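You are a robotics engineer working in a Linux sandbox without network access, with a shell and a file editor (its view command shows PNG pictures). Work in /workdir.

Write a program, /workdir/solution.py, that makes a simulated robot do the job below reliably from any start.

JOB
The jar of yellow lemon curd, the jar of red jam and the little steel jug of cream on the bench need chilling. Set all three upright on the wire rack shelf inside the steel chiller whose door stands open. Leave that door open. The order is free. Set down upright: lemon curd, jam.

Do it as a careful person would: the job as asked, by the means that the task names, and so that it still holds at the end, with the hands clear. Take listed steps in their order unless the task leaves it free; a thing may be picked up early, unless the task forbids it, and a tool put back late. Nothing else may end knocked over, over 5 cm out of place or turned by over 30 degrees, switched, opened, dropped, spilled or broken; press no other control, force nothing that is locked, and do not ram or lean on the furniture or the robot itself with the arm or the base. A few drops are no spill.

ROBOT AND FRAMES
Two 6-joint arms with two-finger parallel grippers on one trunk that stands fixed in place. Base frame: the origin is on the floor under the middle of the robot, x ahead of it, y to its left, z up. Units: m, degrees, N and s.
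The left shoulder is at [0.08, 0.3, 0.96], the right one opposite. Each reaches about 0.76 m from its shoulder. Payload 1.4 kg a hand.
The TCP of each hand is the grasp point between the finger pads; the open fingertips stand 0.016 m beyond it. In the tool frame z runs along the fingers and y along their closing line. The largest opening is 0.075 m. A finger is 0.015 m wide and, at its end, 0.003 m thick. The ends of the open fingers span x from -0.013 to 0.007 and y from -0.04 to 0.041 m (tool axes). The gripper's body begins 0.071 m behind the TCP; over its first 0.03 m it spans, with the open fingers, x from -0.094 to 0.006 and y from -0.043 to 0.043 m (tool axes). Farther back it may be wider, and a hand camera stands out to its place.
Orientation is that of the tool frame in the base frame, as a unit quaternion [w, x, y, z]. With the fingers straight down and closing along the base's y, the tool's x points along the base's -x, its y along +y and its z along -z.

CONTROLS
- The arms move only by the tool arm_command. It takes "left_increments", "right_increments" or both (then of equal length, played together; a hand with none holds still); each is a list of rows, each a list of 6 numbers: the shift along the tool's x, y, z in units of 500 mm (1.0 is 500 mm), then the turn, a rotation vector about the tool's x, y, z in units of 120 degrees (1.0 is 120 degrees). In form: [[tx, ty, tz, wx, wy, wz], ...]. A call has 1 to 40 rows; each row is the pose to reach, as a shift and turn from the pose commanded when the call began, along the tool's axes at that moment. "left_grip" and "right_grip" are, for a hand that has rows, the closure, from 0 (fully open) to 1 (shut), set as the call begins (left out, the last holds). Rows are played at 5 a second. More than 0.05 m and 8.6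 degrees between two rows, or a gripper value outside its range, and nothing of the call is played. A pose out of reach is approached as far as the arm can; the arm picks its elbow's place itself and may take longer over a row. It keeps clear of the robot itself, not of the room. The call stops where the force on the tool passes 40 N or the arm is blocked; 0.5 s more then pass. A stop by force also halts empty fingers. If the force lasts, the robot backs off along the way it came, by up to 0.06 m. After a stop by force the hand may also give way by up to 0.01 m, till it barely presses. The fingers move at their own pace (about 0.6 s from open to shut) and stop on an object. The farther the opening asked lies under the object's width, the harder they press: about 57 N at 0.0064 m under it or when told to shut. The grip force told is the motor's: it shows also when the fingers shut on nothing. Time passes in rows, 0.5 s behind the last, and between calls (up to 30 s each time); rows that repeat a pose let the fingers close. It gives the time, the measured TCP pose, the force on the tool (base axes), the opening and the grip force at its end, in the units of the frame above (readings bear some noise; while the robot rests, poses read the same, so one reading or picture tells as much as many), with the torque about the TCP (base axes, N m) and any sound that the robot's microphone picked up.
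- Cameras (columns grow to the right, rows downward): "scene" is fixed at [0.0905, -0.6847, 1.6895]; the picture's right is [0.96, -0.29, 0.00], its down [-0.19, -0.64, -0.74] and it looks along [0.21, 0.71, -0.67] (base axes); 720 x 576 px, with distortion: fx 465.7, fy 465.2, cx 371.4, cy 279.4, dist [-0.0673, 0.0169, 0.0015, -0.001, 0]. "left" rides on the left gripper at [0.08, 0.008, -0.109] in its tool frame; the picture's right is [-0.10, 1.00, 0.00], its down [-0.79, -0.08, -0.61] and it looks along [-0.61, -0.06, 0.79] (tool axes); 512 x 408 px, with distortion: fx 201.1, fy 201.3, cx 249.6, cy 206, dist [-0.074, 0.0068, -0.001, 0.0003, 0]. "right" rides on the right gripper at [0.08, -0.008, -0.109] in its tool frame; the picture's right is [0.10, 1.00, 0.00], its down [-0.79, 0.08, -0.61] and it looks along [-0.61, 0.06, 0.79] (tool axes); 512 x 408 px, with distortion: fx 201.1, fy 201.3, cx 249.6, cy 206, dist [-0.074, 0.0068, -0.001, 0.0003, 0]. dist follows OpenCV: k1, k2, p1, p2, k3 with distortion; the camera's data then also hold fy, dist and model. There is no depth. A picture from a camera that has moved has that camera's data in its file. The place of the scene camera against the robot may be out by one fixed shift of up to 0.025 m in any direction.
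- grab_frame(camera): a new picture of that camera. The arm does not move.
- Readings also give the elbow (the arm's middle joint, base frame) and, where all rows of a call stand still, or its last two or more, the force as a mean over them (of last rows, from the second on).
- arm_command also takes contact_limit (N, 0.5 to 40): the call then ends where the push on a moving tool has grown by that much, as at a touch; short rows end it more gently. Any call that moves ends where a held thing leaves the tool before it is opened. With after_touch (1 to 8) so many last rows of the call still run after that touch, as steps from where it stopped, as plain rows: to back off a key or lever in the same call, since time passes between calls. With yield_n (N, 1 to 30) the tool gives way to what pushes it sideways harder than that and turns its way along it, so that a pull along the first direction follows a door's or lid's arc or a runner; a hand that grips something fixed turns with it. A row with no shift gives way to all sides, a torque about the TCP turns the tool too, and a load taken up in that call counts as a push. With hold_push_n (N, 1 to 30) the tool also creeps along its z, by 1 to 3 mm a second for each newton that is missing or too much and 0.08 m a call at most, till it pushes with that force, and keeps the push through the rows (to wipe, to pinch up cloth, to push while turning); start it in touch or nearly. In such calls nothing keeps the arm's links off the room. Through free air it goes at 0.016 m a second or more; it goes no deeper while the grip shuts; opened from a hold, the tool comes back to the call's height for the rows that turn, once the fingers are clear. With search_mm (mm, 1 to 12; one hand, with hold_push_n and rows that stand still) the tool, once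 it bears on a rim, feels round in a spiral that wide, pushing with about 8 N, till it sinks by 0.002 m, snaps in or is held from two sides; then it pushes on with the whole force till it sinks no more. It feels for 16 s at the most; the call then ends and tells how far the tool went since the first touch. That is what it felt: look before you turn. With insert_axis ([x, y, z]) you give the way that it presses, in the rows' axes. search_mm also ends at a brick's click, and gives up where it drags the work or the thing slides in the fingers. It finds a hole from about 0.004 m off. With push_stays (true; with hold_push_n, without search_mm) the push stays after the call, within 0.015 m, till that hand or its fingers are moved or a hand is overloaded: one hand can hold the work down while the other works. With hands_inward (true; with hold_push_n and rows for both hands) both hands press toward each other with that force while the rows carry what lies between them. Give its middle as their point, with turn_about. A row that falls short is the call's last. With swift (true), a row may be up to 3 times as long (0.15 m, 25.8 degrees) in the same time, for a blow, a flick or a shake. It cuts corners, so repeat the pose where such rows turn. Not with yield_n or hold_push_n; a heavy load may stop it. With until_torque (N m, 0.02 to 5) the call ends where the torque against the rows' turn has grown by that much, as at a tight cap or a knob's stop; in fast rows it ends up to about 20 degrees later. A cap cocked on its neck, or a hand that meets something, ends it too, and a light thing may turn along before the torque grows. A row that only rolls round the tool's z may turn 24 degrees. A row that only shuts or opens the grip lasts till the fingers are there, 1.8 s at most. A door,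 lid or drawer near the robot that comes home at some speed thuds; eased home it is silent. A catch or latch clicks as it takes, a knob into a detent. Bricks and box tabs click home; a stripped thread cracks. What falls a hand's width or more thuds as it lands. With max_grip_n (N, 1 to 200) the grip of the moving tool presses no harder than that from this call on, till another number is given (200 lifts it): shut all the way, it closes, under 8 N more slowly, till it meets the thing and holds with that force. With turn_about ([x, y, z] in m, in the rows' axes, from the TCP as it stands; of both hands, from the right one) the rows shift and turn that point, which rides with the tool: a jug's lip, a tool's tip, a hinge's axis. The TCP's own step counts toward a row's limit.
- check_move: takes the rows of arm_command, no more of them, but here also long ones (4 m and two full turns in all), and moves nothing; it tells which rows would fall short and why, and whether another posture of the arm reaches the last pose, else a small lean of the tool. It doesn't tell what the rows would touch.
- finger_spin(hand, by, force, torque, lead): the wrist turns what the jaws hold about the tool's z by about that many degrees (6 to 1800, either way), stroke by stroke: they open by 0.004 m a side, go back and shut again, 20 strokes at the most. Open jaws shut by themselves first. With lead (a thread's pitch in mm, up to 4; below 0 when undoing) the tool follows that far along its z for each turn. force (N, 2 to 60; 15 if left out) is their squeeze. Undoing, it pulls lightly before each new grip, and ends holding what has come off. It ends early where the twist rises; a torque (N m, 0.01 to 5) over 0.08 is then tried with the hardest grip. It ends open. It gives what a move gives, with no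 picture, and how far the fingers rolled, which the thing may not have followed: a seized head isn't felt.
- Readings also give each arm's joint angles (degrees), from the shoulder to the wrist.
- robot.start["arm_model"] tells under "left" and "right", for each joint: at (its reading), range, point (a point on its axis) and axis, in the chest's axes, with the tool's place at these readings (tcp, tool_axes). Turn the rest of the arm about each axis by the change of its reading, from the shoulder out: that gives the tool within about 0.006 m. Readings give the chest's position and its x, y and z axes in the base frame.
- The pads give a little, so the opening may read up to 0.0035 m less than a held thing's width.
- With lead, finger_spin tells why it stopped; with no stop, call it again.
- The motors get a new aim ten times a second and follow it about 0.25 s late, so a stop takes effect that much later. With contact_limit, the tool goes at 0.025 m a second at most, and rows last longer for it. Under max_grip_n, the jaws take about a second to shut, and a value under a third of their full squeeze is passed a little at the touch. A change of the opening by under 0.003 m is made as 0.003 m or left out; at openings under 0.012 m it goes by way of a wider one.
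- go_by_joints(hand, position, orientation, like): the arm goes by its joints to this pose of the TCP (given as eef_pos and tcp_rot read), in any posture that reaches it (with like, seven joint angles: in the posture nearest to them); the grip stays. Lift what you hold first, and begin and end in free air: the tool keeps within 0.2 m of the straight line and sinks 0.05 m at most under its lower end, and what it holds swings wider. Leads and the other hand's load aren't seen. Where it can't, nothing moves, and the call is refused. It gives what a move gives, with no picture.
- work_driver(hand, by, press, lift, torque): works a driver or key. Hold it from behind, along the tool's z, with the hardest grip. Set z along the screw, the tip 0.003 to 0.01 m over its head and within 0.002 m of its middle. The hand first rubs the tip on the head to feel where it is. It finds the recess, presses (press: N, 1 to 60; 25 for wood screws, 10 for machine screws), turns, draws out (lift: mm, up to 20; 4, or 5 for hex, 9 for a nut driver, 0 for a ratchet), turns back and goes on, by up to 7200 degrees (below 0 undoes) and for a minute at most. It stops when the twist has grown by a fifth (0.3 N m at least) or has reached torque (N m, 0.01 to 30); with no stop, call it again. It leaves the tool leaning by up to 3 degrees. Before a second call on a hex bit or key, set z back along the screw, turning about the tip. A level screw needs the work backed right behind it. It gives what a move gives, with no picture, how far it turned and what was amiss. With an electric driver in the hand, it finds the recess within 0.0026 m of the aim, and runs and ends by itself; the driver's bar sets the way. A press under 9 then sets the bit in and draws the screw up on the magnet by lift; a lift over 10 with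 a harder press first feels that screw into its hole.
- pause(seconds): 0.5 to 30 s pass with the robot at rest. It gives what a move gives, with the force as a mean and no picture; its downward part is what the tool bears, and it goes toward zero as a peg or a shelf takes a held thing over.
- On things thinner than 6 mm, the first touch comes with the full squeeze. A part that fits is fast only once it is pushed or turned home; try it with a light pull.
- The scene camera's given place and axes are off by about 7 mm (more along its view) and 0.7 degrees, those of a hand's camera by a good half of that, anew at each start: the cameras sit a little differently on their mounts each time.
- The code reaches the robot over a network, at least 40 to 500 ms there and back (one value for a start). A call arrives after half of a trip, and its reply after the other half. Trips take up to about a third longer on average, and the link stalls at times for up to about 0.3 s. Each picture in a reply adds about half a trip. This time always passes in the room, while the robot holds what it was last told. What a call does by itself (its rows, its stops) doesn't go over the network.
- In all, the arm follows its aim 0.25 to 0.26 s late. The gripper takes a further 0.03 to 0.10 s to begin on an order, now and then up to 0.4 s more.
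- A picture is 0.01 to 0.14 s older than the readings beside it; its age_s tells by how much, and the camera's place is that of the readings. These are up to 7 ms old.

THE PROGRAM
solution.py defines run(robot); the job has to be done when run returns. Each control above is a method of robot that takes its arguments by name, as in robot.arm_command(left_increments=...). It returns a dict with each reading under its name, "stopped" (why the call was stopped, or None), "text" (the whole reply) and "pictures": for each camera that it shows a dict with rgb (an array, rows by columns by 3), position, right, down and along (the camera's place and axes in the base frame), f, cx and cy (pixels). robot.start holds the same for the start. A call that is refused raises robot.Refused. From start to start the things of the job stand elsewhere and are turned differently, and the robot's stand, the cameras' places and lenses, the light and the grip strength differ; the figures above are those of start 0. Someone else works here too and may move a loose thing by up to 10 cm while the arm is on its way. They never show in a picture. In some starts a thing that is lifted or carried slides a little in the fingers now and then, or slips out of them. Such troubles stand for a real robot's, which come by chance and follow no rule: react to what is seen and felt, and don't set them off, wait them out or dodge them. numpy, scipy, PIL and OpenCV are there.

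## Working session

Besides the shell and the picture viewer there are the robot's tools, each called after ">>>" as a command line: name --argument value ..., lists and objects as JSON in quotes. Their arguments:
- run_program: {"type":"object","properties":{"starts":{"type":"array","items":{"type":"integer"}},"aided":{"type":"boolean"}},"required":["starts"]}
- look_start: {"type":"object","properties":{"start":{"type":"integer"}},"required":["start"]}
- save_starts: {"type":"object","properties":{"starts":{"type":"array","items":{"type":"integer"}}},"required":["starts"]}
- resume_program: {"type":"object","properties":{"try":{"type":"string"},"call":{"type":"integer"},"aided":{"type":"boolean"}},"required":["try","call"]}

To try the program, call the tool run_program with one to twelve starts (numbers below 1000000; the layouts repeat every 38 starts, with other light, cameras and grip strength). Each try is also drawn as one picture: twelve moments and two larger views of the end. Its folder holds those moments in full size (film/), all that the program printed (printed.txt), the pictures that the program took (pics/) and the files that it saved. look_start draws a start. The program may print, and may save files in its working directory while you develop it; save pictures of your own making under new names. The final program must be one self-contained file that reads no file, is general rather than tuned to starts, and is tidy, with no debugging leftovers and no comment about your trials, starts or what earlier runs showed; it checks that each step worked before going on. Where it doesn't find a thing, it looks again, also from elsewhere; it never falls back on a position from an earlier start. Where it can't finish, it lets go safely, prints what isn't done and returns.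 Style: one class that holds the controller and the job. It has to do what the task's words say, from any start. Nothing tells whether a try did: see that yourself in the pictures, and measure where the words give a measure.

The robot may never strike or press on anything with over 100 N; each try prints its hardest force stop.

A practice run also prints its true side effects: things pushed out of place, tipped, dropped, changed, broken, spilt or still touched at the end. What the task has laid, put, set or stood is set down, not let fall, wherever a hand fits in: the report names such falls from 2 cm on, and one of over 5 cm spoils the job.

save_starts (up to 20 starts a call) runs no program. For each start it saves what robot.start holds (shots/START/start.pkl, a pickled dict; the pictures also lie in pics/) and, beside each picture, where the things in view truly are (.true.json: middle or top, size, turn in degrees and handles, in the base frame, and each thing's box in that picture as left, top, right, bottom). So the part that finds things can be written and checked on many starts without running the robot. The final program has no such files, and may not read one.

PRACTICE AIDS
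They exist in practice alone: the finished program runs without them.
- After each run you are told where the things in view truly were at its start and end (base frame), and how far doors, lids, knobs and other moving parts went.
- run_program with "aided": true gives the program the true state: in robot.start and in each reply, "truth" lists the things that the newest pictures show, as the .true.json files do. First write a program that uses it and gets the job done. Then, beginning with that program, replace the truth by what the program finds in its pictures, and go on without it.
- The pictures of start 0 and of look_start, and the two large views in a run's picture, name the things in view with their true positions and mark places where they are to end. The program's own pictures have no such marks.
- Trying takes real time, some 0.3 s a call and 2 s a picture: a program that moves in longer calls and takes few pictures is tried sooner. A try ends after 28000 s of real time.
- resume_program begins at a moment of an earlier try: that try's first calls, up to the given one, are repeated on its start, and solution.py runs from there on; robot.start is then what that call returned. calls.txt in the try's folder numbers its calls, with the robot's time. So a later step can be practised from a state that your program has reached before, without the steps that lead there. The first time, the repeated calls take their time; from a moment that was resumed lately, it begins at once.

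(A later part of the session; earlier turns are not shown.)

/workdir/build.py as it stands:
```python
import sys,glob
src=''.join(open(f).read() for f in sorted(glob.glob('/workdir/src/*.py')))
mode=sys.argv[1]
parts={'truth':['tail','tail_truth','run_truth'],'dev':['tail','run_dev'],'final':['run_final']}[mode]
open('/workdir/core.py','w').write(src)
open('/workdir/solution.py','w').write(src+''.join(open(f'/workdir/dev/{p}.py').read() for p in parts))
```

```bash
cd /workdir && sed -n 1,110p src/a_geometry.py
```

```text
"""Sets the lemon curd, the jam and the jug of cream upright on the rack of the open chiller.

Places are kept in the room frame: its origin lies on the floor under the middle of the
chiller's front, x runs into the chiller, y to the left and z up. A pose of a hand is
[x, y, z, heading, pitch, roll]; with all angles zero the fingers point level along x.
"""
from itertools import permutations
from types import SimpleNamespace

import cv2
import numpy as np
from scipy.ndimage import map_coordinates, maximum_filter, maximum_filter1d
from scipy.spatial.transform import Rotation

UP = np.array([0.0, 0.0, 1.0])
RISE = np.array([0.0, 0.0, 1.0, 0.0, 0.0, 0.0])

# The robot.
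SIDE = {"left": 1, "right": -1}
OTHER = {"left": "right", "right": "left"}
LEVEL_TOOL = np.array([[0.0, 0, 1], [0, 1, 0], [-1, 0, 0]])
JOINT_LOW = np.array([-145.0, -88, 14, -88, -88, -118])
JOINT_HIGH = np.array([145.0, 118, 175, 88, 88, 118])
UPPER_ARM, FOREARM = 0.264, 0.2522
FULL_OPENING = 0.075
PLATE = np.array([[[-0.12, -0.43, 0.0], [0.14, 0.43, 0.9]]])
MAST = np.array([[-0.055, 0.0, 0.04, 1.7]])
SHOULDERS = np.array([[0.06, 0.3, 0.067, 1.0], [0.06, -0.3, 0.067, 1.0]])

# The furniture, as boxes from corner to corner.
BENCH, BENCH_EDGE, MID_BENCH, RACK, CEILING = 0.90, -0.13, -0.08, 1.06, 1.29
FURNITURE = np.array([
    [[-0.133, -2.0, 0.0], [0.6, 0.31, BENCH]],  # bench top
    [[-0.165, -2.0, 0.0], [0.6, 0.31, 0.83]],  # cupboards with their handles
    [[0.0, -0.251, BENCH], [0.44, -0.22, 1.40]],  # chiller: sides, roof, floor, rack, switch, door
    [[0.0, 0.22, BENCH], [0.44, 0.251, 1.40]],
    [[0.0, -0.25, CEILING], [0.44, 0.25, 1.40]],
    [[0.0, -0.25, BENCH], [0.44, 0.25, 0.95]],
    [[0.012, -0.22, 1.052], [0.44, 0.22, RACK]],
    [[-0.02, -0.19, 1.32], [0.0, -0.15, 1.37]],
    [[-0.537, 0.208, 0.92], [-0.033, 0.31, CEILING]],
    [[-2.0, 0.30, 0.0], [0.6, 0.6, 2.0]],  # wall
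    [[0.008, -0.84, BENCH], [0.5, -0.331, 1.40]],  # dough prover and its handle
    [[-0.045, -0.81, 1.03], [0.01, -0.75, 1.28]],
])
SLOT_DEPTH, SLOT_SIDES = 0.072, np.array([0.125, 0.0, -0.125])

# The ways to hold a thing. A jar is wider than the fingers open, so it is held by its lid. The jug is
# held round its body. Where the open hand has no room, the shut fingers press on the far side of the
# thing's top and draw it out. "short" is how far the grasp point stays off the thing's axis, "leeway"
# how far a handle may point from straight ahead and from straight back, and "press" how far the
# command lies under the top. Only a nearly level hand fits into the chiller.
BY_LID = SimpleNamespace(height=0.1, short=0.0, hover=0.0, opening=FULL_OPENING, squeeze=60, leeway=(np.inf, np.inf),
                         pitches=(2, 6, 20, 45, 75), rack_pitch=2, width=0.063, slack=0.0025)
BY_BODY = SimpleNamespace(height=0.038, short=0.003, hover=0.0, opening=FULL_OPENING, squeeze=10, leeway=(72, 52),
                          pitches=(11, 17, 28, 35, 45, 60, 85), rack_pitch=14, width=0.048, slack=0.005)
ON_LID = SimpleNamespace(height=0.1226, short=0.002, hover=0.014, opening=0.0, squeeze=15, leeway=(np.inf, np.inf),
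                         pitches=(2,), press=0.04)
ON_RIM = SimpleNamespace(height=0.0687, short=-0.016, hover=0.014, opening=0.0, squeeze=15, leeway=(np.inf, np.inf),
                         pitches=(19, 21, 23), press=0.022)
STROKE = 0.04
BENCH_LANE = [(0.0, 0.0), (0.03, 0.0), (0.06, 0.0), (0.085, 0.01), (0.01, 0.03)]
RACK_LANE = [(0.0, 0.0), (0.03, 0.01), (0.07, 0.014), (0.11, 0.014), (0.15, 0.014)]

# The things. "walls" and "rims" give the outline that a camera sees.
JAR = SimpleNamespace(
    radius=0.038, height=0.115, hold=BY_LID, draw=ON_LID, steady_from=0.09, doubt=(0.01, 0.008, 0.006),
    walls=[(0.0325, 0.101, 0.0325, 0.114, 5), (0.0378, 0.01, 0.0378, 0.076, 6)],
    rims=[(0.0325, 0.115, True, 14), (0.0325, 0.099, False, 14), (0.036, 0.001, False, 6)])
JUG = SimpleNamespace(
    radius=0.027, height=0.06, hold=BY_BODY, draw=ON_RIM, steady_from=0.0, doubt=(0.005, 0.004, 0.003),
    walls=[(0.0265, 0.004, 0.0229, 0.058, 10)],
    rims=[(0.0225, 0.06, True, 12), (0.0265, 0.0, False, 14)])
HANDLE = np.array([(0.027, 0.052), (0.039, 0.0515), (0.0435, 0.043), (0.042, 0.027), (0.036, 0.02), (0.029, 0.0178)])
SHAPES = {"lemon curd": JAR, "jam": JAR, "jug": JUG}
HEADINGS = np.arange(-90.0, 91.0, 6.0)
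UNSAFE, MOST_TRIES, MOST_ROUNDS = 10.0, 12, 30


def turn(axes, degrees):
    return Rotation.from_euler(axes, degrees, degrees=True).as_matrix()


def lattice(*spans):
    return np.stack(np.meshgrid(*spans, indexing="ij"), -1)


def ahead(frame, lead):
    """The place and axes that lie off a frame by the lead, a shift and a turn in the frame's own axes."""
    return frame[0] + frame[1] @ lead[0], frame[1] @ lead[1]


def tool_axes(poses):
    return turn("ZXY", poses[..., [3, 5, 4]]) @ LEVEL_TOOL


def make_poses(places, heading, pitch):
    """Poses without roll; the arguments are broadcast against each other."""
    return np.stack(np.broadcast_arrays(*np.moveaxis(places, -1, 0), heading, pitch, 0.0), -1)


def backed_off(poses, distance):
    """The poses from which the fingers slide straight onto a thing, or off it."""
    heading, slope = np.radians(poses[..., 3]), np.radians(np.clip(1.3 * (poses[..., 4] - 20), 0, 90))
    way = np.stack([np.cos(slope) * np.cos(heading), np.cos(slope) * np.sin(heading), -np.sin(slope)], -1)
    return poses - distance * np.concatenate([way, 0 * way], -1)


def grip_poses(hold, feet, heading, pitch):
    """The poses in which a hand holds a thing that stands at these feet."""
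```

```bash
cd /workdir && python build.py final && cp solution.py /tmp/final_v7.py && rm -rf /tmp/src_v7 && cp -r src /tmp/src_v7 && python -m pyflakes solution.py 2>&1 | head; tail -5 solution.py; grep -n "truth\|open(\|pickle" solution.py
```

```text
python3.13: No module named pyflakes
                print(f"Not done: the {thing.name} has not been seen to stand on the rack.")


def run(robot):
    ChillerJob(robot).work()
```

>>> run_program --starts '[1025,1026,1027,1028,1029,1030,1031,1032,1033,1034,1035,1036]'

```text
start 1025: the program ran to its end; ended at 390 s after 288 calls; force stops 0; side effects: none; picture: runs/065_start1025/film.png
truly, at the start (base frame, m): little milk jug middle [0.507, -0.049, 0.93], turned 97.0 degrees; lemon curd jar middle [0.478, 0.06, 0.957], turned 37.0 degrees; strawberry jam jar middle [0.457, -0.173, 0.957], turned -164.0 degrees; left dough roll middle [0.45, -0.306, 0.92], turned 90.0 degrees; small dough roll tray middle [0.45, -0.356, 0.906], turned -90.0 degrees; right dough roll middle [0.45, -0.406, 0.92], turned 90.0 degrees; blast chiller door middle [0.246, 0.519, 1.105], turned to 90.0 degrees (shut 0.0, open 100.0); spare lids drawer middle [0.574, 0.28, 0.711], slid to 0.0 (shut 0.0, open 0.42); dough prover door middle [0.548, -0.301, 1.106], turned to 0.0 degrees (shut 0.0, open 100.0); prover water dish middle [0.64, -0.39, 0.968], turned 90.0 degrees; water jug middle [0.486, -0.647, 0.965], turned -130.0 degrees; bulk cupboard left door middle [0.428, -0.258, 0.501], turned to 0.0 degrees (shut 0.0, open 100.0)
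truly, at the end (base frame, m): little milk jug middle [0.594, 0.293, 1.09], turned 165.0 degrees; lemon curd jar middle [0.605, 0.165, 1.117], turned 36.0 degrees; strawberry jam jar middle [0.604, 0.418, 1.117], turned -142.0 degrees; blast chiller door middle [0.246, 0.519, 1.105], turned to 90.0 degrees (shut 0.0, open 100.0); left dough roll middle [0.45, -0.306, 0.92], turned 90.0 degrees; small dough roll tray middle [0.45, -0.356, 0.906], turned -90.0 degrees; right dough roll middle [0.45, -0.406, 0.92], turned 90.0 degrees; dough prover door middle [0.548, -0.301, 1.106], turned to 0.0 degrees (shut 0.0, open 100.0); blast chiller switch middle [0.525, 0.12, 1.346], turned to 0.0 degrees (shut 0.0, open 24.0); prover water dish middle [0.64, -0.39, 0.968], turned 90.0 degrees; mint leaves drawer middle [0.178, 0.489, 1.462], slid to 0.0 (shut 0.0, open 0.115)
truly, parts that move: blast chiller door turns from 0 (shut) to 100 (open) degrees: 90 at the start, 90 to 90 on the way, 90 at the end; spare lids drawer slides from 0 (shut) to 420 (open) mm: 0 at the start, 0 to 0 on the way, 0 at the end; dough prover door turns from 0 (shut) to 100 (open) degrees: 0 at the start, 0 to 0 on the way, 0 at the end; bulk cupboard left door turns from 0 (shut) to 100 (open) degrees: 0 at the start, 0 to 0 on the way, 0 at the end; blast chiller switch turns from 0 (shut) to 24 (open) degrees: 0 at the start, 0 to 0 on the way, 0 at the end; mint leaves drawer slides from 0 (shut) to 115 (open) mm: 0 at the start, 0 to 0 on the way, 0 at the end; dough prover switch turns from 0 (shut) to 24 (open) degrees: 0 at the start, 0 to 0 on the way, 0 at the end

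start 1026: the program ran to its end; ended at 320 s after 258 calls; force stops 11, the hardest at 40 N; side effects: chiller door is still touched; picture: runs/065_start1026/film.png
truly, at the start (base frame, m): little milk jug middle [0.375, 0.078, 0.93], turned -4.0 degrees; lemon curd jar middle [0.346, 0.182, 0.957], turned -105.0 degrees; strawberry jam jar middle [0.392, -0.065, 0.957], turned 8.0 degrees; right dough roll middle [0.35, -0.321, 0.92], turned 90.0 degrees; blast chiller door middle [0.146, 0.419, 1.105], turned to 90.0 degrees (shut 0.0, open 100.0); dough prover door middle [0.448, -0.401, 1.106], turned to 0.0 degrees (shut 0.0, open 100.0); small dough roll tray middle [0.35, -0.271, 0.906], turned -90.0 degrees; left dough roll middle [0.35, -0.221, 0.92], turned 90.0 degrees; prover water dish middle [0.54, -0.49, 0.968], turned 90.0 degrees; water jug middle [0.386, -0.747, 0.965], turned -130.0 degrees; spare lids drawer middle [0.474, 0.18, 0.711], slid to 0.0 (shut 0.0, open 0.42); blast chiller switch middle [0.425, 0.02, 1.346], turned to 0.0 degrees (shut 0.0, open 24.0)
truly, at the end (base frame, m): little milk jug middle [0.375, 0.078, 0.93], turned -4.0 degrees; blast chiller shelf top [0.6, 0.19, 1.06], turned 90.0 degrees; lemon curd jar middle [0.346, 0.182, 0.957], turned -105.0 degrees; strawberry jam jar middle [0.392, -0.065, 0.957], turned 8.0 degrees; blast chiller door middle [0.146, 0.427, 1.105], turned to 91.9 degrees (shut 0.0, open 100.0); left dough roll middle [0.35, -0.221, 0.92], turned 90.0 degrees; small dough roll tray middle [0.35, -0.271, 0.906], turned -90.0 degrees; right dough roll middle [0.35, -0.321, 0.92], turned 90.0 degrees; dough prover door middle [0.448, -0.401, 1.106], turned to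 0.0 degrees (shut 0.0, open 100.0); blast chiller switch middle [0.425, 0.02, 1.346], turned to 0.0 degrees (shut 0.0, open 24.0); mint leaves drawer middle [0.078, 0.389, 1.462], slid to 0.0 (shut 0.0, open 0.115); spare lids drawer middle [0.474, 0.18, 0.711], slid to 0.0 (shut 0.0, open 0.42)
truly, parts that move: blast chiller door turns from 0 (shut) to 100 (open) degrees: 90 at the start, 90 to 91.9 on the way, 91.9 at the end; dough prover door turns from 0 (shut) to 100 (open) degrees: 0 at the start, 0 to 0 on the way, 0 at the end; spare lids drawer slides from 0 (shut) to 420 (open) mm: 0 at the start, 0 to 0 on the way, 0 at the end; blast chiller switch turns from 0 (shut) to 24 (open) degrees: 0 at the start, 0 to 0 on the way, 0 at the end; mint leaves drawer slides from 0 (shut) to 115 (open) mm: 0 at the start, 0 to 0 on the way, 0 at the end
ed in row 4 (left hand): the arm was blocked (forearm on something outside); the commanded pose is now the measured one.
Trouble: the left arm was stopped in row 4 (left hand): the arm was blocked (forearm on something outside); the commanded pose is now the measured one.
Trouble: the left arm was stopped in row 3 (left hand): the arm was blocked (forearm on something outside); the commanded pose is now the measured one.
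Trouble: the left arm was stopped in row 3 (left hand): the arm was blocked (forearm on something outside); the commanded pose is now the measured one.
Trouble: the left arm was stopped in row 3 (left hand): the arm was blocked (forearm on something outside); the commanded pose is now the measured one.
Trouble: the left arm was stopped in row 3 (left hand): the arm was blocked (forearm on something outside); the commanded pose is now the measured one.
Trouble: the left arm was stopped in row 3 (left hand): the arm was blocked (forearm on something outside); the commanded pose is now the measured one.
Trouble: the left arm was stopped in row 3 (left hand): the arm was blocked (forearm on something outside); the commanded pose is now the measured one.
Trouble: the left arm was stopped in row 2 (left hand): the arm was blocked (forearm on something outside); the commanded pose is now the measured one.
Trouble: the left arm was stopped in row 3 (left hand): the arm was blocked (forearm on something outside); the commanded pose is now the measured one.
Trouble: the left arm was stopped in row 4 (left hand): the arm was blocked (forearm on something outside); the commanded pose is now the measured one.
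Trouble: the left arm was stopped in row 3 (left hand): the arm was blocked (forearm on something outside); the commanded pose is now the measured one.
Trouble: the left arm was stopped in row 3 (left hand): the arm was blocked (forearm on something outside); the commanded pose is now the measured one.
Trouble: the left arm was stopped in row 2 (left hand): the force on the tool passed its limit at 40 N (the readings are from after the stop); the commanded pose is now the measured one.
Trouble: the left arm was stopped in row 2 (left hand): the force on the tool passed its limit at 40 N (the readings are from after the stop); the commanded pose is now the measured one.
Not done: the lemon curd has not been seen to stand on the rack.
Not done: the jam has not been seen to stand on the rack.
Not done: the jug has not been seen to stand on the rack.

start 1027: the program ran to its end; ended at 280 s after 235 calls; force stops 0; side effects: none; picture: runs/065_start1027/film.png
truly, at the start (base frame, m): little milk jug middle [0.508, -0.013, 0.93], turned 41.0 degrees; lemon curd jar middle [0.51, 0.17, 0.957], turned 59.0 degrees; strawberry jam jar middle [0.544, -0.117, 0.957], turned 165.0 degrees; small dough roll tray middle [0.5, -0.293, 0.906], turned -90.0 degrees; left dough roll middle [0.5, -0.243, 0.92], turned 90.0 degrees; spare lids drawer middle [0.624, 0.33, 0.711], slid to 0.0 (shut 0.0, open 0.42); blast chiller door middle [0.296, 0.569, 1.105], turned to 90.0 degrees (shut 0.0, open 100.0); dough prover door middle [0.598, -0.251, 1.106], turned to 0.0 degrees (shut 0.0, open 100.0); water jug middle [0.536, -0.597, 0.965], turned -130.0 degrees; prover water dish middle [0.69, -0.34, 0.968], turned 90.0 degrees; bulk cupboard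 left door middle [0.478, -0.208, 0.501], turned to 0.0 degrees (shut 0.0, open 100.0)
truly, at the end (base frame, m): little milk jug middle [0.664, 0.343, 1.09], turned 24.0 degrees; lemon curd jar middle [0.653, 0.213, 1.117], turned 59.0 degrees; strawberry jam jar middle [0.657, 0.465, 1.117], turned 168.0 degrees; blast chiller door middle [0.296, 0.569, 1.105], turned to 90.0 degrees (shut 0.0, open 100.0); left dough roll middle [0.5, -0.243, 0.92], turned 90.0 degrees; small dough roll tray middle [0.5, -0.293, 0.906], turned -90.0 degrees; right dough roll middle [0.5, -0.343, 0.92], turned 90.0 degrees; dough prover door middle [0.598, -0.251, 1.106], turned to 0.0 degrees (shut 0.0, open 100.0); blast chiller switch middle [0.575, 0.17, 1.346], turned to 0.0 degrees (shut 0.0, open 24.0)
truly, parts that move: spare lids drawer slides from 0 (shut) to 420 (open) mm: 0 at the start, 0 to 0 on the way, 0 at the end; blast chiller door turns from 0 (shut) to 100 (open) degrees: 90 at the start, 90 to 90 on the way, 90 at the end; dough prover door turns from 0 (shut) to 100 (open) degrees: 0 at the start, 0 to 0 on the way, 0 at the end; bulk cupboard left door turns from 0 (shut) to 100 (open) degrees: 0 at the start, 0 to 0 on the way, 0 at the end; blast chiller switch turns from 0 (shut) to 24 (open) degrees: 0 at the start, 0 to 0 on the way, 0 at the end; dough prover switch turns from 0 (shut) to 24 (open) degrees: 0 at the start, 0 to 0 on the way, 0 at the end; mint leaves drawer slides from 0 (shut) to 115 (open) mm: 0 at the start, 0 to 0 on the way, 0 at the end; silver pearls drawer slides from 0 (shut) to 115 (open) mm: 0 at the start, 0 to 0 on the way, 0 at the end

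start 1028: the program ran to its end; ended at 263 s after 228 calls; force stops 0; side effects: none; picture: runs/065_start1028/film.png
truly, at the start (base frame, m): little milk jug middle [0.449, -0.078, 0.93], turned -12.0 degrees; blast chiller shelf top [0.7, 0.19, 1.06], turned 90.0 degrees; lemon curd jar middle [0.474, 0.06, 0.957], turned -39.0 degrees; strawberry jam jar middle [0.467, -0.179, 0.957], turned 87.0 degrees; left dough roll middle [0.45, -0.295, 0.92], turned 90.0 degrees; small dough roll tray middle [0.45, -0.345, 0.906], turned -90.0 degrees; right dough roll middle [0.45, -0.395, 0.92], turned 90.0 degrees; blast chiller door middle [0.246, 0.419, 1.105], turned to 90.0 degrees (shut 0.0, open 100.0); spare lids drawer middle [0.574, 0.18, 0.711], slid to 0.0 (shut 0.0, open 0.42); dough prover door middle [0.548, -0.401, 1.106], turned to 0.0 degrees (shut 0.0, open 100.0); prover water dish middle [0.64, -0.49, 0.968], turned 90.0 degrees; bulk cupboard left door middle [0.428, -0.358, 0.501], turned to 0.0 degrees (shut 0.0, open 100.0)
truly, at the end (base frame, m): little milk jug middle [0.617, 0.063, 1.09], turned 0.0 degrees; lemon curd jar middle [0.608, 0.187, 1.117], turned -51.0 degrees; strawberry jam jar middle [0.614, 0.316, 1.117], turned 102.0 degrees; blast chiller door middle [0.246, 0.419, 1.105], turned to 90.0 degrees (shut 0.0, open 100.0); left dough roll middle [0.45, -0.295, 0.92], turned 90.0 degrees; small dough roll tray middle [0.45, -0.345, 0.906], turned -90.0 degrees; right dough roll middle [0.45, -0.395, 0.92], turned 90.0 degrees; dough prover door middle [0.548, -0.401, 1.106], turned to 0.0 degrees (shut 0.0, open 100.0); mint leaves drawer middle [0.178, 0.389, 1.462], slid to 0.0 (shut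 0.0, open 0.115)
truly, parts that move: blast chiller door turns from 0 (shut) to 100 (open) degrees: 90 at the start, 90 to 90 on the way, 90 at the end; spare lids drawer slides from 0 (shut) to 420 (open) mm: 0 at the start, 0 to 0 on the way, 0 at the end; dough prover door turns from 0 (shut) to 100 (open) degrees: 0 at the start, 0 to 0 on the way, 0 at the end; bulk cupboard left door turns from 0 (shut) to 100 (open) degrees: 0 at the start, 0 to 0 on the way, 0 at the end; mint leaves drawer slides from 0 (shut) to 115 (open) mm: 0 at the start, 0 to 0 on the way, 0 at the end; blast chiller switch turns from 0 (shut) to 24 (open) degrees: 0 at the start, 0 to 0 on the way, 0 at the end

start 1029: the program ran to its end; ended at 288 s after 244 calls; force stops 0; side effects: none; picture: runs/065_start1029/film.png
truly, at the start (base frame, m): little milk jug middle [0.483, 0.0, 0.93], turned -17.0 degrees; blast chiller shelf top [0.75, 0.34, 1.06], turned 90.0 degrees; lemon curd jar middle [0.502, 0.183, 0.957], turned -21.0 degrees; strawberry jam jar middle [0.543, -0.113, 0.957], turned 164.0 degrees; small dough roll tray middle [0.5, -0.275, 0.906], turned -90.0 degrees; right dough roll middle [0.5, -0.325, 0.92], turned 90.0 degrees; left dough roll middle [0.5, -0.225, 0.92], turned 90.0 degrees; spare lids drawer middle [0.624, 0.33, 0.711], slid to 0.0 (shut 0.0, open 0.42); dough prover door middle [0.598, -0.251, 1.106], turned to 0.0 degrees (shut 0.0, open 100.0); prover water dish middle [0.69, -0.34, 0.968], turned 90.0 degrees; water jug middle [0.536, -0.597, 0.965], turned -130.0 degrees; blast chiller door middle [0.296, 0.569, 1.105], turned to 90.0 degrees (shut 0.0, open 100.0); bulk cupboard left door middle [0.478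, -0.208, 0.501], turned to 0.0 degrees (shut 0.0, open 100.0)
truly, at the end (base frame, m): little milk jug middle [0.663, 0.337, 1.09], turned -17.0 degrees; blast chiller shelf top [0.75, 0.34, 1.06], turned 90.0 degrees; lemon curd jar middle [0.652, 0.469, 1.117], turned -18.0 degrees; strawberry jam jar middle [0.663, 0.216, 1.117], turned 163.0 degrees; blast chiller door middle [0.296, 0.569, 1.105], turned to 90.0 degrees (shut 0.0, open 100.0); left dough roll middle [0.5, -0.225, 0.92], turned 90.0 degrees; right dough roll middle [0.5, -0.325, 0.92], turned 90.0 degrees; small dough roll tray middle [0.5, -0.275, 0.906], turned -90.0 degrees; dough prover door middle [0.598, -0.251, 1.106], turned to 0.0 degrees (shut 0.0, open 100.0)
truly, parts that move: spare lids drawer slides from 0 (shut) to 420 (open) mm: 0 at the start, 0 to 0 on the way, 0 at the end; dough prover door turns from 0 (shut) to 100 (open) degrees: 0 at the start, 0 to 0 on the way, 0 at the end; blast chiller door turns from 0 (shut) to 100 (open) degrees: 90 at the start, 90 to 90 on the way, 90 at the end; bulk cupboard left door turns from 0 (shut) to 100 (open) degrees: 0 at the start, 0 to 0 on the way, 0 at the end; blast chiller switch turns from 0 (shut) to 24 (open) degrees: 0 at the start, 0 to 0 on the way, 0 at the end; dough prover switch turns from 0 (shut) to 24 (open) degrees: 0 at the start, 0 to 0 on the way, 0 at the end; mint leaves drawer slides from 0 (shut) to 115 (open) mm: 0 at the start, 0 to 0 on the way, 0 at the end
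Trouble: the lemon curd is no longer where it was.

start 1030: the program ran to its end; ended at 259 s after 229 calls; force stops 0; side effects: none; picture: runs/065_start1030/film.png
truly, at the start (base frame, m): little milk jug middle [0.352, 0.096, 0.93], turned -178.0 degrees; lemon curd jar middle [0.365, 0.223, 0.957], turned 59.0 degrees; strawberry jam jar middle [0.363, -0.052, 0.957], turned -164.0 degrees; blast chiller door middle [0.146, 0.419, 1.105], turned to 90.0 degrees (shut 0.0, open 100.0); dough prover door middle [0.448, -0.401, 1.106], turned to 0.0 degrees (shut 0.0, open 100.0); right dough roll middle [0.35, -0.268, 0.92], turned 90.0 degrees; small dough roll tray middle [0.35, -0.218, 0.906], turned -90.0 degrees; prover water dish middle [0.54, -0.49, 0.968], turned 90.0 degrees; water jug middle [0.386, -0.747, 0.965], turned -130.0 degrees; left dough roll middle [0.35, -0.168, 0.92], turned 90.0 degrees; spare lids drawer middle [0.474, 0.18, 0.711], slid to 0.0 (shut 0.0, open 0.42); dough prover switch middle [0.455, -0.56, 1.346], turned to 0.0 degrees (shut 0.0, open 24.0); blast chiller switch middle [0.425, 0.02, 1.346], turned to 0.0 degrees (shut 0.0, open 24.0)
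truly, at the end (base frame, m): little milk jug middle [0.492, 0.07, 1.09], turned 153.0 degrees; lemon curd jar middle [0.508, 0.314, 1.117], turned 85.0 degrees; strawberry jam jar middle [0.504, 0.191, 1.117], turned -159.0 degrees; right dough roll middle [0.35, -0.268, 0.92], turned 90.0 degrees; blast chiller door middle [0.146, 0.419, 1.105], turned to 90.0 degrees (shut 0.0, open 100.0); small dough roll tray middle [0.35, -0.218, 0.906], turned -90.0 degrees; left dough roll middle [0.35, -0.168, 0.92], turned 90.0 degrees; dough prover door middle [0.448, -0.401, 1.106], turned to 0.0 degrees (shut 0.0, open 100.0); prover water dish middle [0.54, -0.49, 0.968], turned 90.0 degrees; blast chiller switch middle [0.425, 0.02, 1.346], turned to 0.0 degrees (shut 0.0, open 24.0); mint leaves drawer middle [0.078, 0.389, 1.462], slid to 0.0 (shut 0.0, open 0.115); dough prover switch middle [0.455, -0.56, 1.346], turned to 0.0 degrees (shut 0.0, open 24.0); spare lids drawer middle [0.474, 0.18, 0.711], slid to 0.0 (shut 0.0, open 0.42)
truly, parts that move: blast chiller door turns from 0 (shut) to 100 (open) degrees: 90 at the start, 90 to 90 on the way, 90 at the end; dough prover door turns from 0 (shut) to 100 (open) degrees: 0 at the start, 0 to 0 on the way, 0 at the end; spare lids drawer slides from 0 (shut) to 420 (open) mm: 0 at the start, 0 to 0 on the way, 0 at the end; dough prover switch turns from 0 (shut) to 24 (open) degrees: 0 at the start, 0 to 0 on the way, 0 at the end; blast chiller switch turns from 0 (shut) to 24 (open) degrees: 0 at the start, 0 to 0 on the way, 0 at the end; mint leaves drawer slides from 0 (shut) to 115 (open) mm: 0 at the start, 0 to 0 on the way, 0 at the end

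start 1031: the program ran to its end; ended at 410 s after 288 calls; force stops 0; side effects: none; picture: runs/065_start1031/film.png
truly, at the start (base frame, m): little milk jug middle [0.351, 0.058, 0.93], turned -89.0 degrees; lemon curd jar middle [0.368, 0.216, 0.957], turned 115.0 degrees; strawberry jam jar middle [0.364, -0.062, 0.957], turned -2.0 degrees; blast chiller door middle [0.146, 0.419, 1.105], turned to 90.0 degrees (shut 0.0, open 100.0); dough prover door middle [0.448, -0.401, 1.106], turned to 0.0 degrees (shut 0.0, open 100.0); right dough roll middle [0.35, -0.283, 0.92], turned 90.0 degrees; small dough roll tray middle [0.35, -0.233, 0.906], turned -90.0 degrees; prover water dish middle [0.54, -0.49, 0.968], turned 90.0 degrees; left dough roll middle [0.35, -0.183, 0.92], turned 90.0 degrees; water jug middle [0.386, -0.747, 0.965], turned -130.0 degrees; spare lids drawer middle [0.474, 0.18, 0.711], slid to 0.0 (shut 0.0, open 0.42); dough prover switch middle [0.455, -0.56, 1.346], turned to 0.0 degrees (shut 0.0, open 24.0); blast chiller switch middle [0.425, 0.02, 1.346], turned to 0.0 degrees (shut 0.0, open 24.0)
truly, at the end (base frame, m): little milk jug middle [0.506, 0.064, 1.09], turned -34.0 degrees; lemon curd jar middle [0.506, 0.314, 1.117], turned 142.0 degrees; strawberry jam jar middle [0.505, 0.192, 1.117], turned 4.0 degrees; blast chiller door middle [0.146, 0.419, 1.105], turned to 90.0 degrees (shut 0.0, open 100.0); right dough roll middle [0.35, -0.283, 0.92], turned 90.0 degrees; small dough roll tray middle [0.35, -0.233, 0.906], turned -90.0 degrees; left dough roll middle [0.35, -0.183, 0.92], turned 90.0 degrees; dough prover door middle [0.448, -0.401, 1.106], turned to 0.0 degrees (shut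 0.0, open 100.0); blast chiller switch middle [0.425, 0.02, 1.346], turned to 0.0 degrees (shut 0.0, open 24.0); prover water dish middle [0.54, -0.49, 0.968], turned 90.0 degrees; mint leaves drawer middle [0.078, 0.389, 1.462], slid to 0.0 (shut 0.0, open 0.115)
truly, parts that move: blast chiller door turns from 0 (shut) to 100 (open) degrees: 90 at the start, 90 to 90 on the way, 90 at the end; dough prover door turns from 0 (shut) to 100 (open) degrees: 0 at the start, 0 to 0 on the way, 0 at the end; spare lids drawer slides from 0 (shut) to 420 (open) mm: 0 at the start, 0 to 0 on the way, 0 at the end; dough prover switch turns from 0 (shut) to 24 (open) degrees: 0 at the start, 0 to 0 on the way, 0 at the end; blast chiller switch turns from 0 (shut) to 24 (open) degrees: 0 at the start, 0 to 0 on the way, 0 at the end; mint leaves drawer slides from 0 (shut) to 115 (open) mm: 0 at the start, 0 to 0 on the way, 0 at the end

start 1032: the program ran to its end; ended at 407 s after 316 calls; force stops 0; side effects: none; picture: runs/065_start1032/film.png
truly, at the start (base frame, m): little milk jug middle [0.495, -0.054, 0.93], turned 99.0 degrees; blast chiller shelf top [0.65, 0.24, 1.06], turned 90.0 degrees; lemon curd jar middle [0.413, 0.072, 0.957], turned 135.0 degrees; strawberry jam jar middle [0.417, -0.227, 0.957], turned 165.0 degrees; left dough roll middle [0.4, -0.362, 0.92], turned 90.0 degrees; small dough roll tray middle [0.4, -0.412, 0.906], turned -90.0 degrees; right dough roll middle [0.4, -0.462, 0.92], turned 90.0 degrees; spare lids drawer middle [0.524, 0.23, 0.711], slid to 0.0 (shut 0.0, open 0.42); blast chiller door middle [0.196, 0.469, 1.105], turned to 90.0 degrees (shut 0.0, open 100.0); dough prover door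 middle [0.498, -0.351, 1.106], turned to 0.0 degrees (shut 0.0, open 100.0); prover water dish middle [0.59, -0.44, 0.968], turned 90.0 degrees; water jug middle [0.436, -0.697, 0.965], turned -130.0 degrees; bulk cupboard left door middle [0.378, -0.308, 0.501], turned to 0.0 degrees (shut 0.0, open 100.0)
truly, at the end (base frame, m): little milk jug middle [0.55, 0.247, 1.09], turned 149.0 degrees; lemon curd jar middle [0.557, 0.368, 1.117], turned 124.0 degrees; strawberry jam jar middle [0.551, 0.12, 1.117], turned 180.0 degrees; blast chiller door middle [0.196, 0.469, 1.105], turned to 90.0 degrees (shut 0.0, open 100.0); left dough roll middle [0.4, -0.362, 0.92], turned 90.0 degrees; dough prover door middle [0.498, -0.351, 1.106], turned to 0.0 degrees (shut 0.0, open 100.0); small dough roll tray middle [0.4, -0.412, 0.906], turned -90.0 degrees; right dough roll middle [0.4, -0.462, 0.92], turned 90.0 degrees; blast chiller switch middle [0.475, 0.07, 1.346], turned to 0.0 degrees (shut 0.0, open 24.0); prover water dish middle [0.59, -0.44, 0.968], turned 90.0 degrees; mint leaves drawer middle [0.128, 0.439, 1.462], slid to 0.0 (shut 0.0, open 0.115); dough prover switch middle [0.505, -0.51, 1.346], turned to 0.0 degrees (shut 0.0, open 24.0)
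truly, parts that move: spare lids drawer slides from 0 (shut) to 420 (open) mm: 0 at the start, 0 to 0 on the way, 0 at the end; blast chiller door turns from 0 (shut) to 100 (open) degrees: 90 at the start, 90 to 90 on the way, 90 at the end; dough prover door turns from 0 (shut) to 100 (open) degrees: 0 at the start, 0 to 0 on the way, 0 at the end; bulk cupboard left door turns from 0 (shut) to 100 (open) degrees: 0 at the start, 0 to 0 on the way, 0 at the end; mint leaves drawer slides from 0 (shut) to 115 (open) mm: 0 at the start, 0 to 0 on the way, 0 at the end; blast chiller switch turns from 0 (shut) to 24 (open) degrees: 0 at the start, 0 to 0 on the way, 0 at the end; silver pearls drawer slides from 0 (shut) to 115 (open) mm: 0 at the start, 0 to 0 on the way, 0 at the end; dough prover switch turns from 0 (shut) to 24 (open) degrees: 0 at the start, 0 to 0 on the way, 0 at the end

start 1033: the program ran to its end; ended at 285 s after 223 calls; force stops 0; side effects: none; picture: runs/065_start1033/film.png
truly, at the start (base frame, m): little milk jug middle [0.518, 0.098, 0.93], turned -113.0 degrees; lemon curd jar middle [0.539, 0.218, 0.957], turned -72.0 degrees; strawberry jam jar middle [0.527, -0.034, 0.957], turned 0.0 degrees; right dough roll middle [0.5, -0.25, 0.92], turned 90.0 degrees; small dough roll tray middle [0.5, -0.2, 0.906], turned -90.0 degrees; left dough roll middle [0.5, -0.15, 0.92], turned 90.0 degrees; spare lids drawer middle [0.624, 0.33, 0.711], slid to 0.0 (shut 0.0, open 0.42); blast chiller door middle [0.296, 0.569, 1.105], turned to 90.0 degrees (shut 0.0, open 100.0); dough prover door middle [0.598, -0.251, 1.106], turned to 0.0 degrees (shut 0.0, open 100.0); water jug middle [0.536, -0.597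, 0.965], turned -130.0 degrees; prover water dish middle [0.69, -0.34, 0.968], turned 90.0 degrees; bulk cupboard left door middle [0.478, -0.208, 0.501], turned to 0.0 degrees (shut 0.0, open 100.0)
truly, at the end (base frame, m): little milk jug middle [0.647, 0.21, 1.09], turned -153.0 degrees; lemon curd jar middle [0.655, 0.341, 1.117], turned -78.0 degrees; strawberry jam jar middle [0.661, 0.466, 1.117], turned 3.0 degrees; blast chiller door middle [0.296, 0.569, 1.105], turned to 90.0 degrees (shut 0.0, open 100.0); right dough roll middle [0.5, -0.25, 0.92], turned 90.0 degrees; small dough roll tray middle [0.5, -0.2, 0.906], turned -90.0 degrees; left dough roll middle [0.5, -0.15, 0.92], turned 90.0 degrees; dough prover door middle [0.598, -0.251, 1.106], turned to 0.0 degrees (shut 0.0, open 100.0); blast chiller switch middle [0.575, 0.17, 1.346], turned to 0.0 degrees (shut 0.0, open 24.0)
truly, parts that move: spare lids drawer slides from 0 (shut) to 420 (open) mm: 0 at the start, 0 to 0 on the way, 0 at the end; blast chiller door turns from 0 (shut) to 100 (open) degrees: 90 at the start, 90 to 90 on the way, 90 at the end; dough prover door turns from 0 (shut) to 100 (open) degrees: 0 at the start, 0 to 0 on the way, 0 at the end; bulk cupboard left door turns from 0 (shut) to 100 (open) degrees: 0 at the start, 0 to 0 on the way, 0 at the end; blast chiller switch turns from 0 (shut) to 24 (open) degrees: 0 at the start, 0 to 0 on the way, 0 at the end; mint leaves drawer slides from 0 (shut) to 115 (open) mm: 0 at the start, 0 to 0 on the way, 0 at the end; silver pearls drawer slides from 0 (shut) to 115 (open) mm: 0 at the start, 0 to 0 on the way, 0 at the end

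start 1034: the program ran to its end; ended at 450 s after 372 calls; force stops 0; side effects: spilled 19 ml or g; something was spilt; picture: runs/065_start1034/film.png
truly, at the start (base frame, m): little milk jug middle [0.346, 0.01, 0.93], turned 103.0 degrees; lemon curd jar middle [0.346, 0.146, 0.957], turned 83.0 degrees; strawberry jam jar middle [0.35, -0.099, 0.957], turned -151.0 degrees; blast chiller door middle [0.146, 0.419, 1.105], turned to 90.0 degrees (shut 0.0, open 100.0); right dough roll middle [0.35, -0.315, 0.92], turned 90.0 degrees; dough prover door middle [0.448, -0.401, 1.106], turned to 0.0 degrees (shut 0.0, open 100.0); small dough roll tray middle [0.35, -0.265, 0.906], turned -90.0 degrees; left dough roll middle [0.35, -0.215, 0.92], turned 90.0 degrees; water jug middle [0.386, -0.747, 0.965], turned -130.0 degrees; spare lids drawer middle [0.474, 0.18, 0.711], slid to 0.0 (shut 0.0, open 0.42); blast chiller switch middle [0.425, 0.02, 1.346], turned to 0.0 degrees (shut 0.0, open 24.0)
truly, at the end (base frame, m): little milk jug middle [0.1, -0.138, 0.076], turned -178.0 degrees; blast chiller shelf top [0.6, 0.19, 1.06], turned 90.0 degrees; lemon curd jar middle [0.507, 0.189, 1.117], turned 64.0 degrees; strawberry jam jar middle [0.5, 0.064, 1.117], turned -174.0 degrees; blast chiller door middle [0.146, 0.419, 1.105], turned to 90.0 degrees (shut 0.0, open 100.0); left dough roll middle [0.35, -0.226, 0.92], turned 91.0 degrees; right dough roll middle [0.35, -0.315, 0.92], turned 90.0 degrees; small dough roll tray middle [0.35, -0.265, 0.906], turned -90.0 degrees; dough prover door middle [0.448, -0.401, 1.106], turned to 0.0 degrees (shut 0.0, open 100.0); blast chiller switch middle [0.425, 0.02,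 1.346], turned to 0.0 degrees (shut 0.0, open 24.0); prover water dish middle [0.54, -0.49, 0.968], turned 90.0 degrees; mint leaves drawer middle [0.078, 0.389, 1.462], slid to 0.0 (shut 0.0, open 0.115)
truly, parts that move: blast chiller door turns from 0 (shut) to 100 (open) degrees: 90 at the start, 90 to 90 on the way, 90 at the end; dough prover door turns from 0 (shut) to 100 (open) degrees: 0 at the start, 0 to 0 on the way, 0 at the end; spare lids drawer slides from 0 (shut) to 420 (open) mm: 0 at the start, 0 to 0 on the way, 0 at the end; blast chiller switch turns from 0 (shut) to 24 (open) degrees: 0 at the start, 0 to 0 on the way, 0 at the end; mint leaves drawer slides from 0 (shut) to 115 (open) mm: 0 at the start, 0 to 0 on the way, 0 at the end
Trouble: the lemon curd slipped out of the fingers.
Trouble: the jug slipped out of the fingers.
Trouble: the jug slipped out of the fingers.
Not done: the jug has not been seen to stand on the rack.

start 1035: the program ran to its end; ended at 293 s after 230 calls; force stops 0; side effects: none; picture: runs/065_start1035/film.png
truly, at the start (base frame, m): little milk jug middle [0.454, 0.147, 0.93], turned -136.0 degrees; lemon curd jar middle [0.487, 0.255, 0.957], turned 18.0 degrees; strawberry jam jar middle [0.478, 0.032, 0.957], turned 16.0 degrees; right dough roll middle [0.45, -0.215, 0.92], turned 90.0 degrees; small dough roll tray middle [0.45, -0.165, 0.906], turned -90.0 degrees; left dough roll middle [0.45, -0.115, 0.92], turned 90.0 degrees; blast chiller door middle [0.246, 0.469, 1.105], turned to 90.0 degrees (shut 0.0, open 100.0); spare lids drawer middle [0.574, 0.23, 0.711], slid to 0.0 (shut 0.0, open 0.42); dough prover door middle [0.548, -0.351, 1.106], turned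 to 0.0 degrees (shut 0.0, open 100.0); prover water dish middle [0.64, -0.44, 0.968], turned 90.0 degrees; bulk cupboard left door middle [0.428, -0.308, 0.501], turned to 0.0 degrees (shut 0.0, open 100.0); water jug middle [0.486, -0.697, 0.965], turned -130.0 degrees
truly, at the end (base frame, m): little milk jug middle [0.596, 0.236, 1.09], turned -167.0 degrees; lemon curd jar middle [0.608, 0.364, 1.117], turned 16.0 degrees; strawberry jam jar middle [0.596, 0.114, 1.117], turned 13.0 degrees; blast chiller door middle [0.246, 0.469, 1.105], turned to 90.0 degrees (shut 0.0, open 100.0); right dough roll middle [0.45, -0.215, 0.92], turned 90.0 degrees; small dough roll tray middle [0.45, -0.165, 0.906], turned -90.0 degrees; left dough roll middle [0.45, -0.115, 0.92], turned 90.0 degrees; dough prover door middle [0.548, -0.351, 1.106], turned to 0.0 degrees (shut 0.0, open 100.0); mint leaves drawer middle [0.178, 0.439, 1.462], slid to 0.0 (shut 0.0, open 0.115); blast chiller switch middle [0.525, 0.07, 1.346], turned to 0.0 degrees (shut 0.0, open 24.0)
truly, parts that move: blast chiller door turns from 0 (shut) to 100 (open) degrees: 90 at the start, 90 to 90 on the way, 90 at the end; spare lids drawer slides from 0 (shut) to 420 (open) mm: 0 at the start, 0 to 0 on the way, 0 at the end; dough prover door turns from 0 (shut) to 100 (open) degrees: 0 at the start, 0 to 0 on the way, 0 at the end; bulk cupboard left door turns from 0 (shut) to 100 (open) degrees: 0 at the start, 0 to 0 on the way, 0 at the end; mint leaves drawer slides from 0 (shut) to 115 (open) mm: 0 at the start, 0 to 0 on the way, 0 at the end; blast chiller switch turns from 0 (shut) to 24 (open) degrees: 0 at the start, 0 to 0 on the way, 0 at the end
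Trouble: the jam is no longer where it was.

start 1036: the program ran to its end; ended at 252 s after 222 calls; force stops 0; side effects: none; picture: runs/065_start1036/film.png
truly, at the start (base frame, m): little milk jug middle [0.467, 0.035, 0.93], turned -34.0 degrees; lemon curd jar middle [0.479, 0.175, 0.957], turned -44.0 degrees; strawberry jam jar middle [0.437, -0.198, 0.957], turned -82.0 degrees; left dough roll middle [0.45, -0.32, 0.92], turned 90.0 degrees; small dough roll tray middle [0.45, -0.37, 0.906], turned -90.0 degrees; right dough roll middle [0.45, -0.42, 0.92], turned 90.0 degrees; blast chiller door middle [0.246, 0.519, 1.105], turned to 90.0 degrees (shut 0.0, open 100.0); spare lids drawer middle [0.574, 0.28, 0.711], slid to 0.0 (shut 0.0, open 0.42); dough prover door middle [0.548, -0.301, 1.106], turned to 0.0 degrees (shut 0.0, open 100.0); prover water dish middle [0.64, -0.39, 0.968], turned 90.0 degrees; water jug middle [0.486, -0.647, 0.965], turned -130.0 degrees; bulk cupboard left door middle [0.428, -0.258, 0.501], turned to 0.0 degrees (shut 0.0, open 100.0)
truly, at the end (base frame, m): little milk jug middle [0.611, 0.161, 1.09], turned -17.0 degrees; lemon curd jar middle [0.609, 0.291, 1.117], turned -44.0 degrees; strawberry jam jar middle [0.599, 0.412, 1.117], turned -61.0 degrees; blast chiller door middle [0.246, 0.519, 1.105], turned to 90.0 degrees (shut 0.0, open 100.0); left dough roll middle [0.45, -0.32, 0.92], turned 90.0 degrees; small dough roll tray middle [0.45, -0.37, 0.906], turned -90.0 degrees; dough prover door middle [0.548, -0.301, 1.106], turned to 0.0 degrees (shut 0.0, open 100.0); right dough roll middle [0.45, -0.42, 0.92], turned 90.0 degrees; blast chiller switch middle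 [0.525, 0.12, 1.346], turned to 0.0 degrees (shut 0.0, open 24.0); mint leaves drawer middle [0.178, 0.489, 1.462], slid to 0.0 (shut 0.0, open 0.115)
truly, parts that move: blast chiller door turns from 0 (shut) to 100 (open) degrees: 90 at the start, 90 to 90 on the way, 90 at the end; spare lids drawer slides from 0 (shut) to 420 (open) mm: 0 at the start, 0 to 0 on the way, 0 at the end; dough prover door turns from 0 (shut) to 100 (open) degrees: 0 at the start, 0 to 0 on the way, 0 at the end; bulk cupboard left door turns from 0 (shut) to 100 (open) degrees: 0 at the start, 0 to 0 on the way, 0 at the end; blast chiller switch turns from 0 (shut) to 24 (open) degrees: 0 at the start, 0 to 0 on the way, 0 at the end; dough prover switch turns from 0 (shut) to 24 (open) degrees: 0 at the start, 0 to 0 on the way, 0 at the end; mint leaves drawer slides from 0 (shut) to 115 (open) mm: 0 at the start, 0 to 0 on the way, 0 at the end
```

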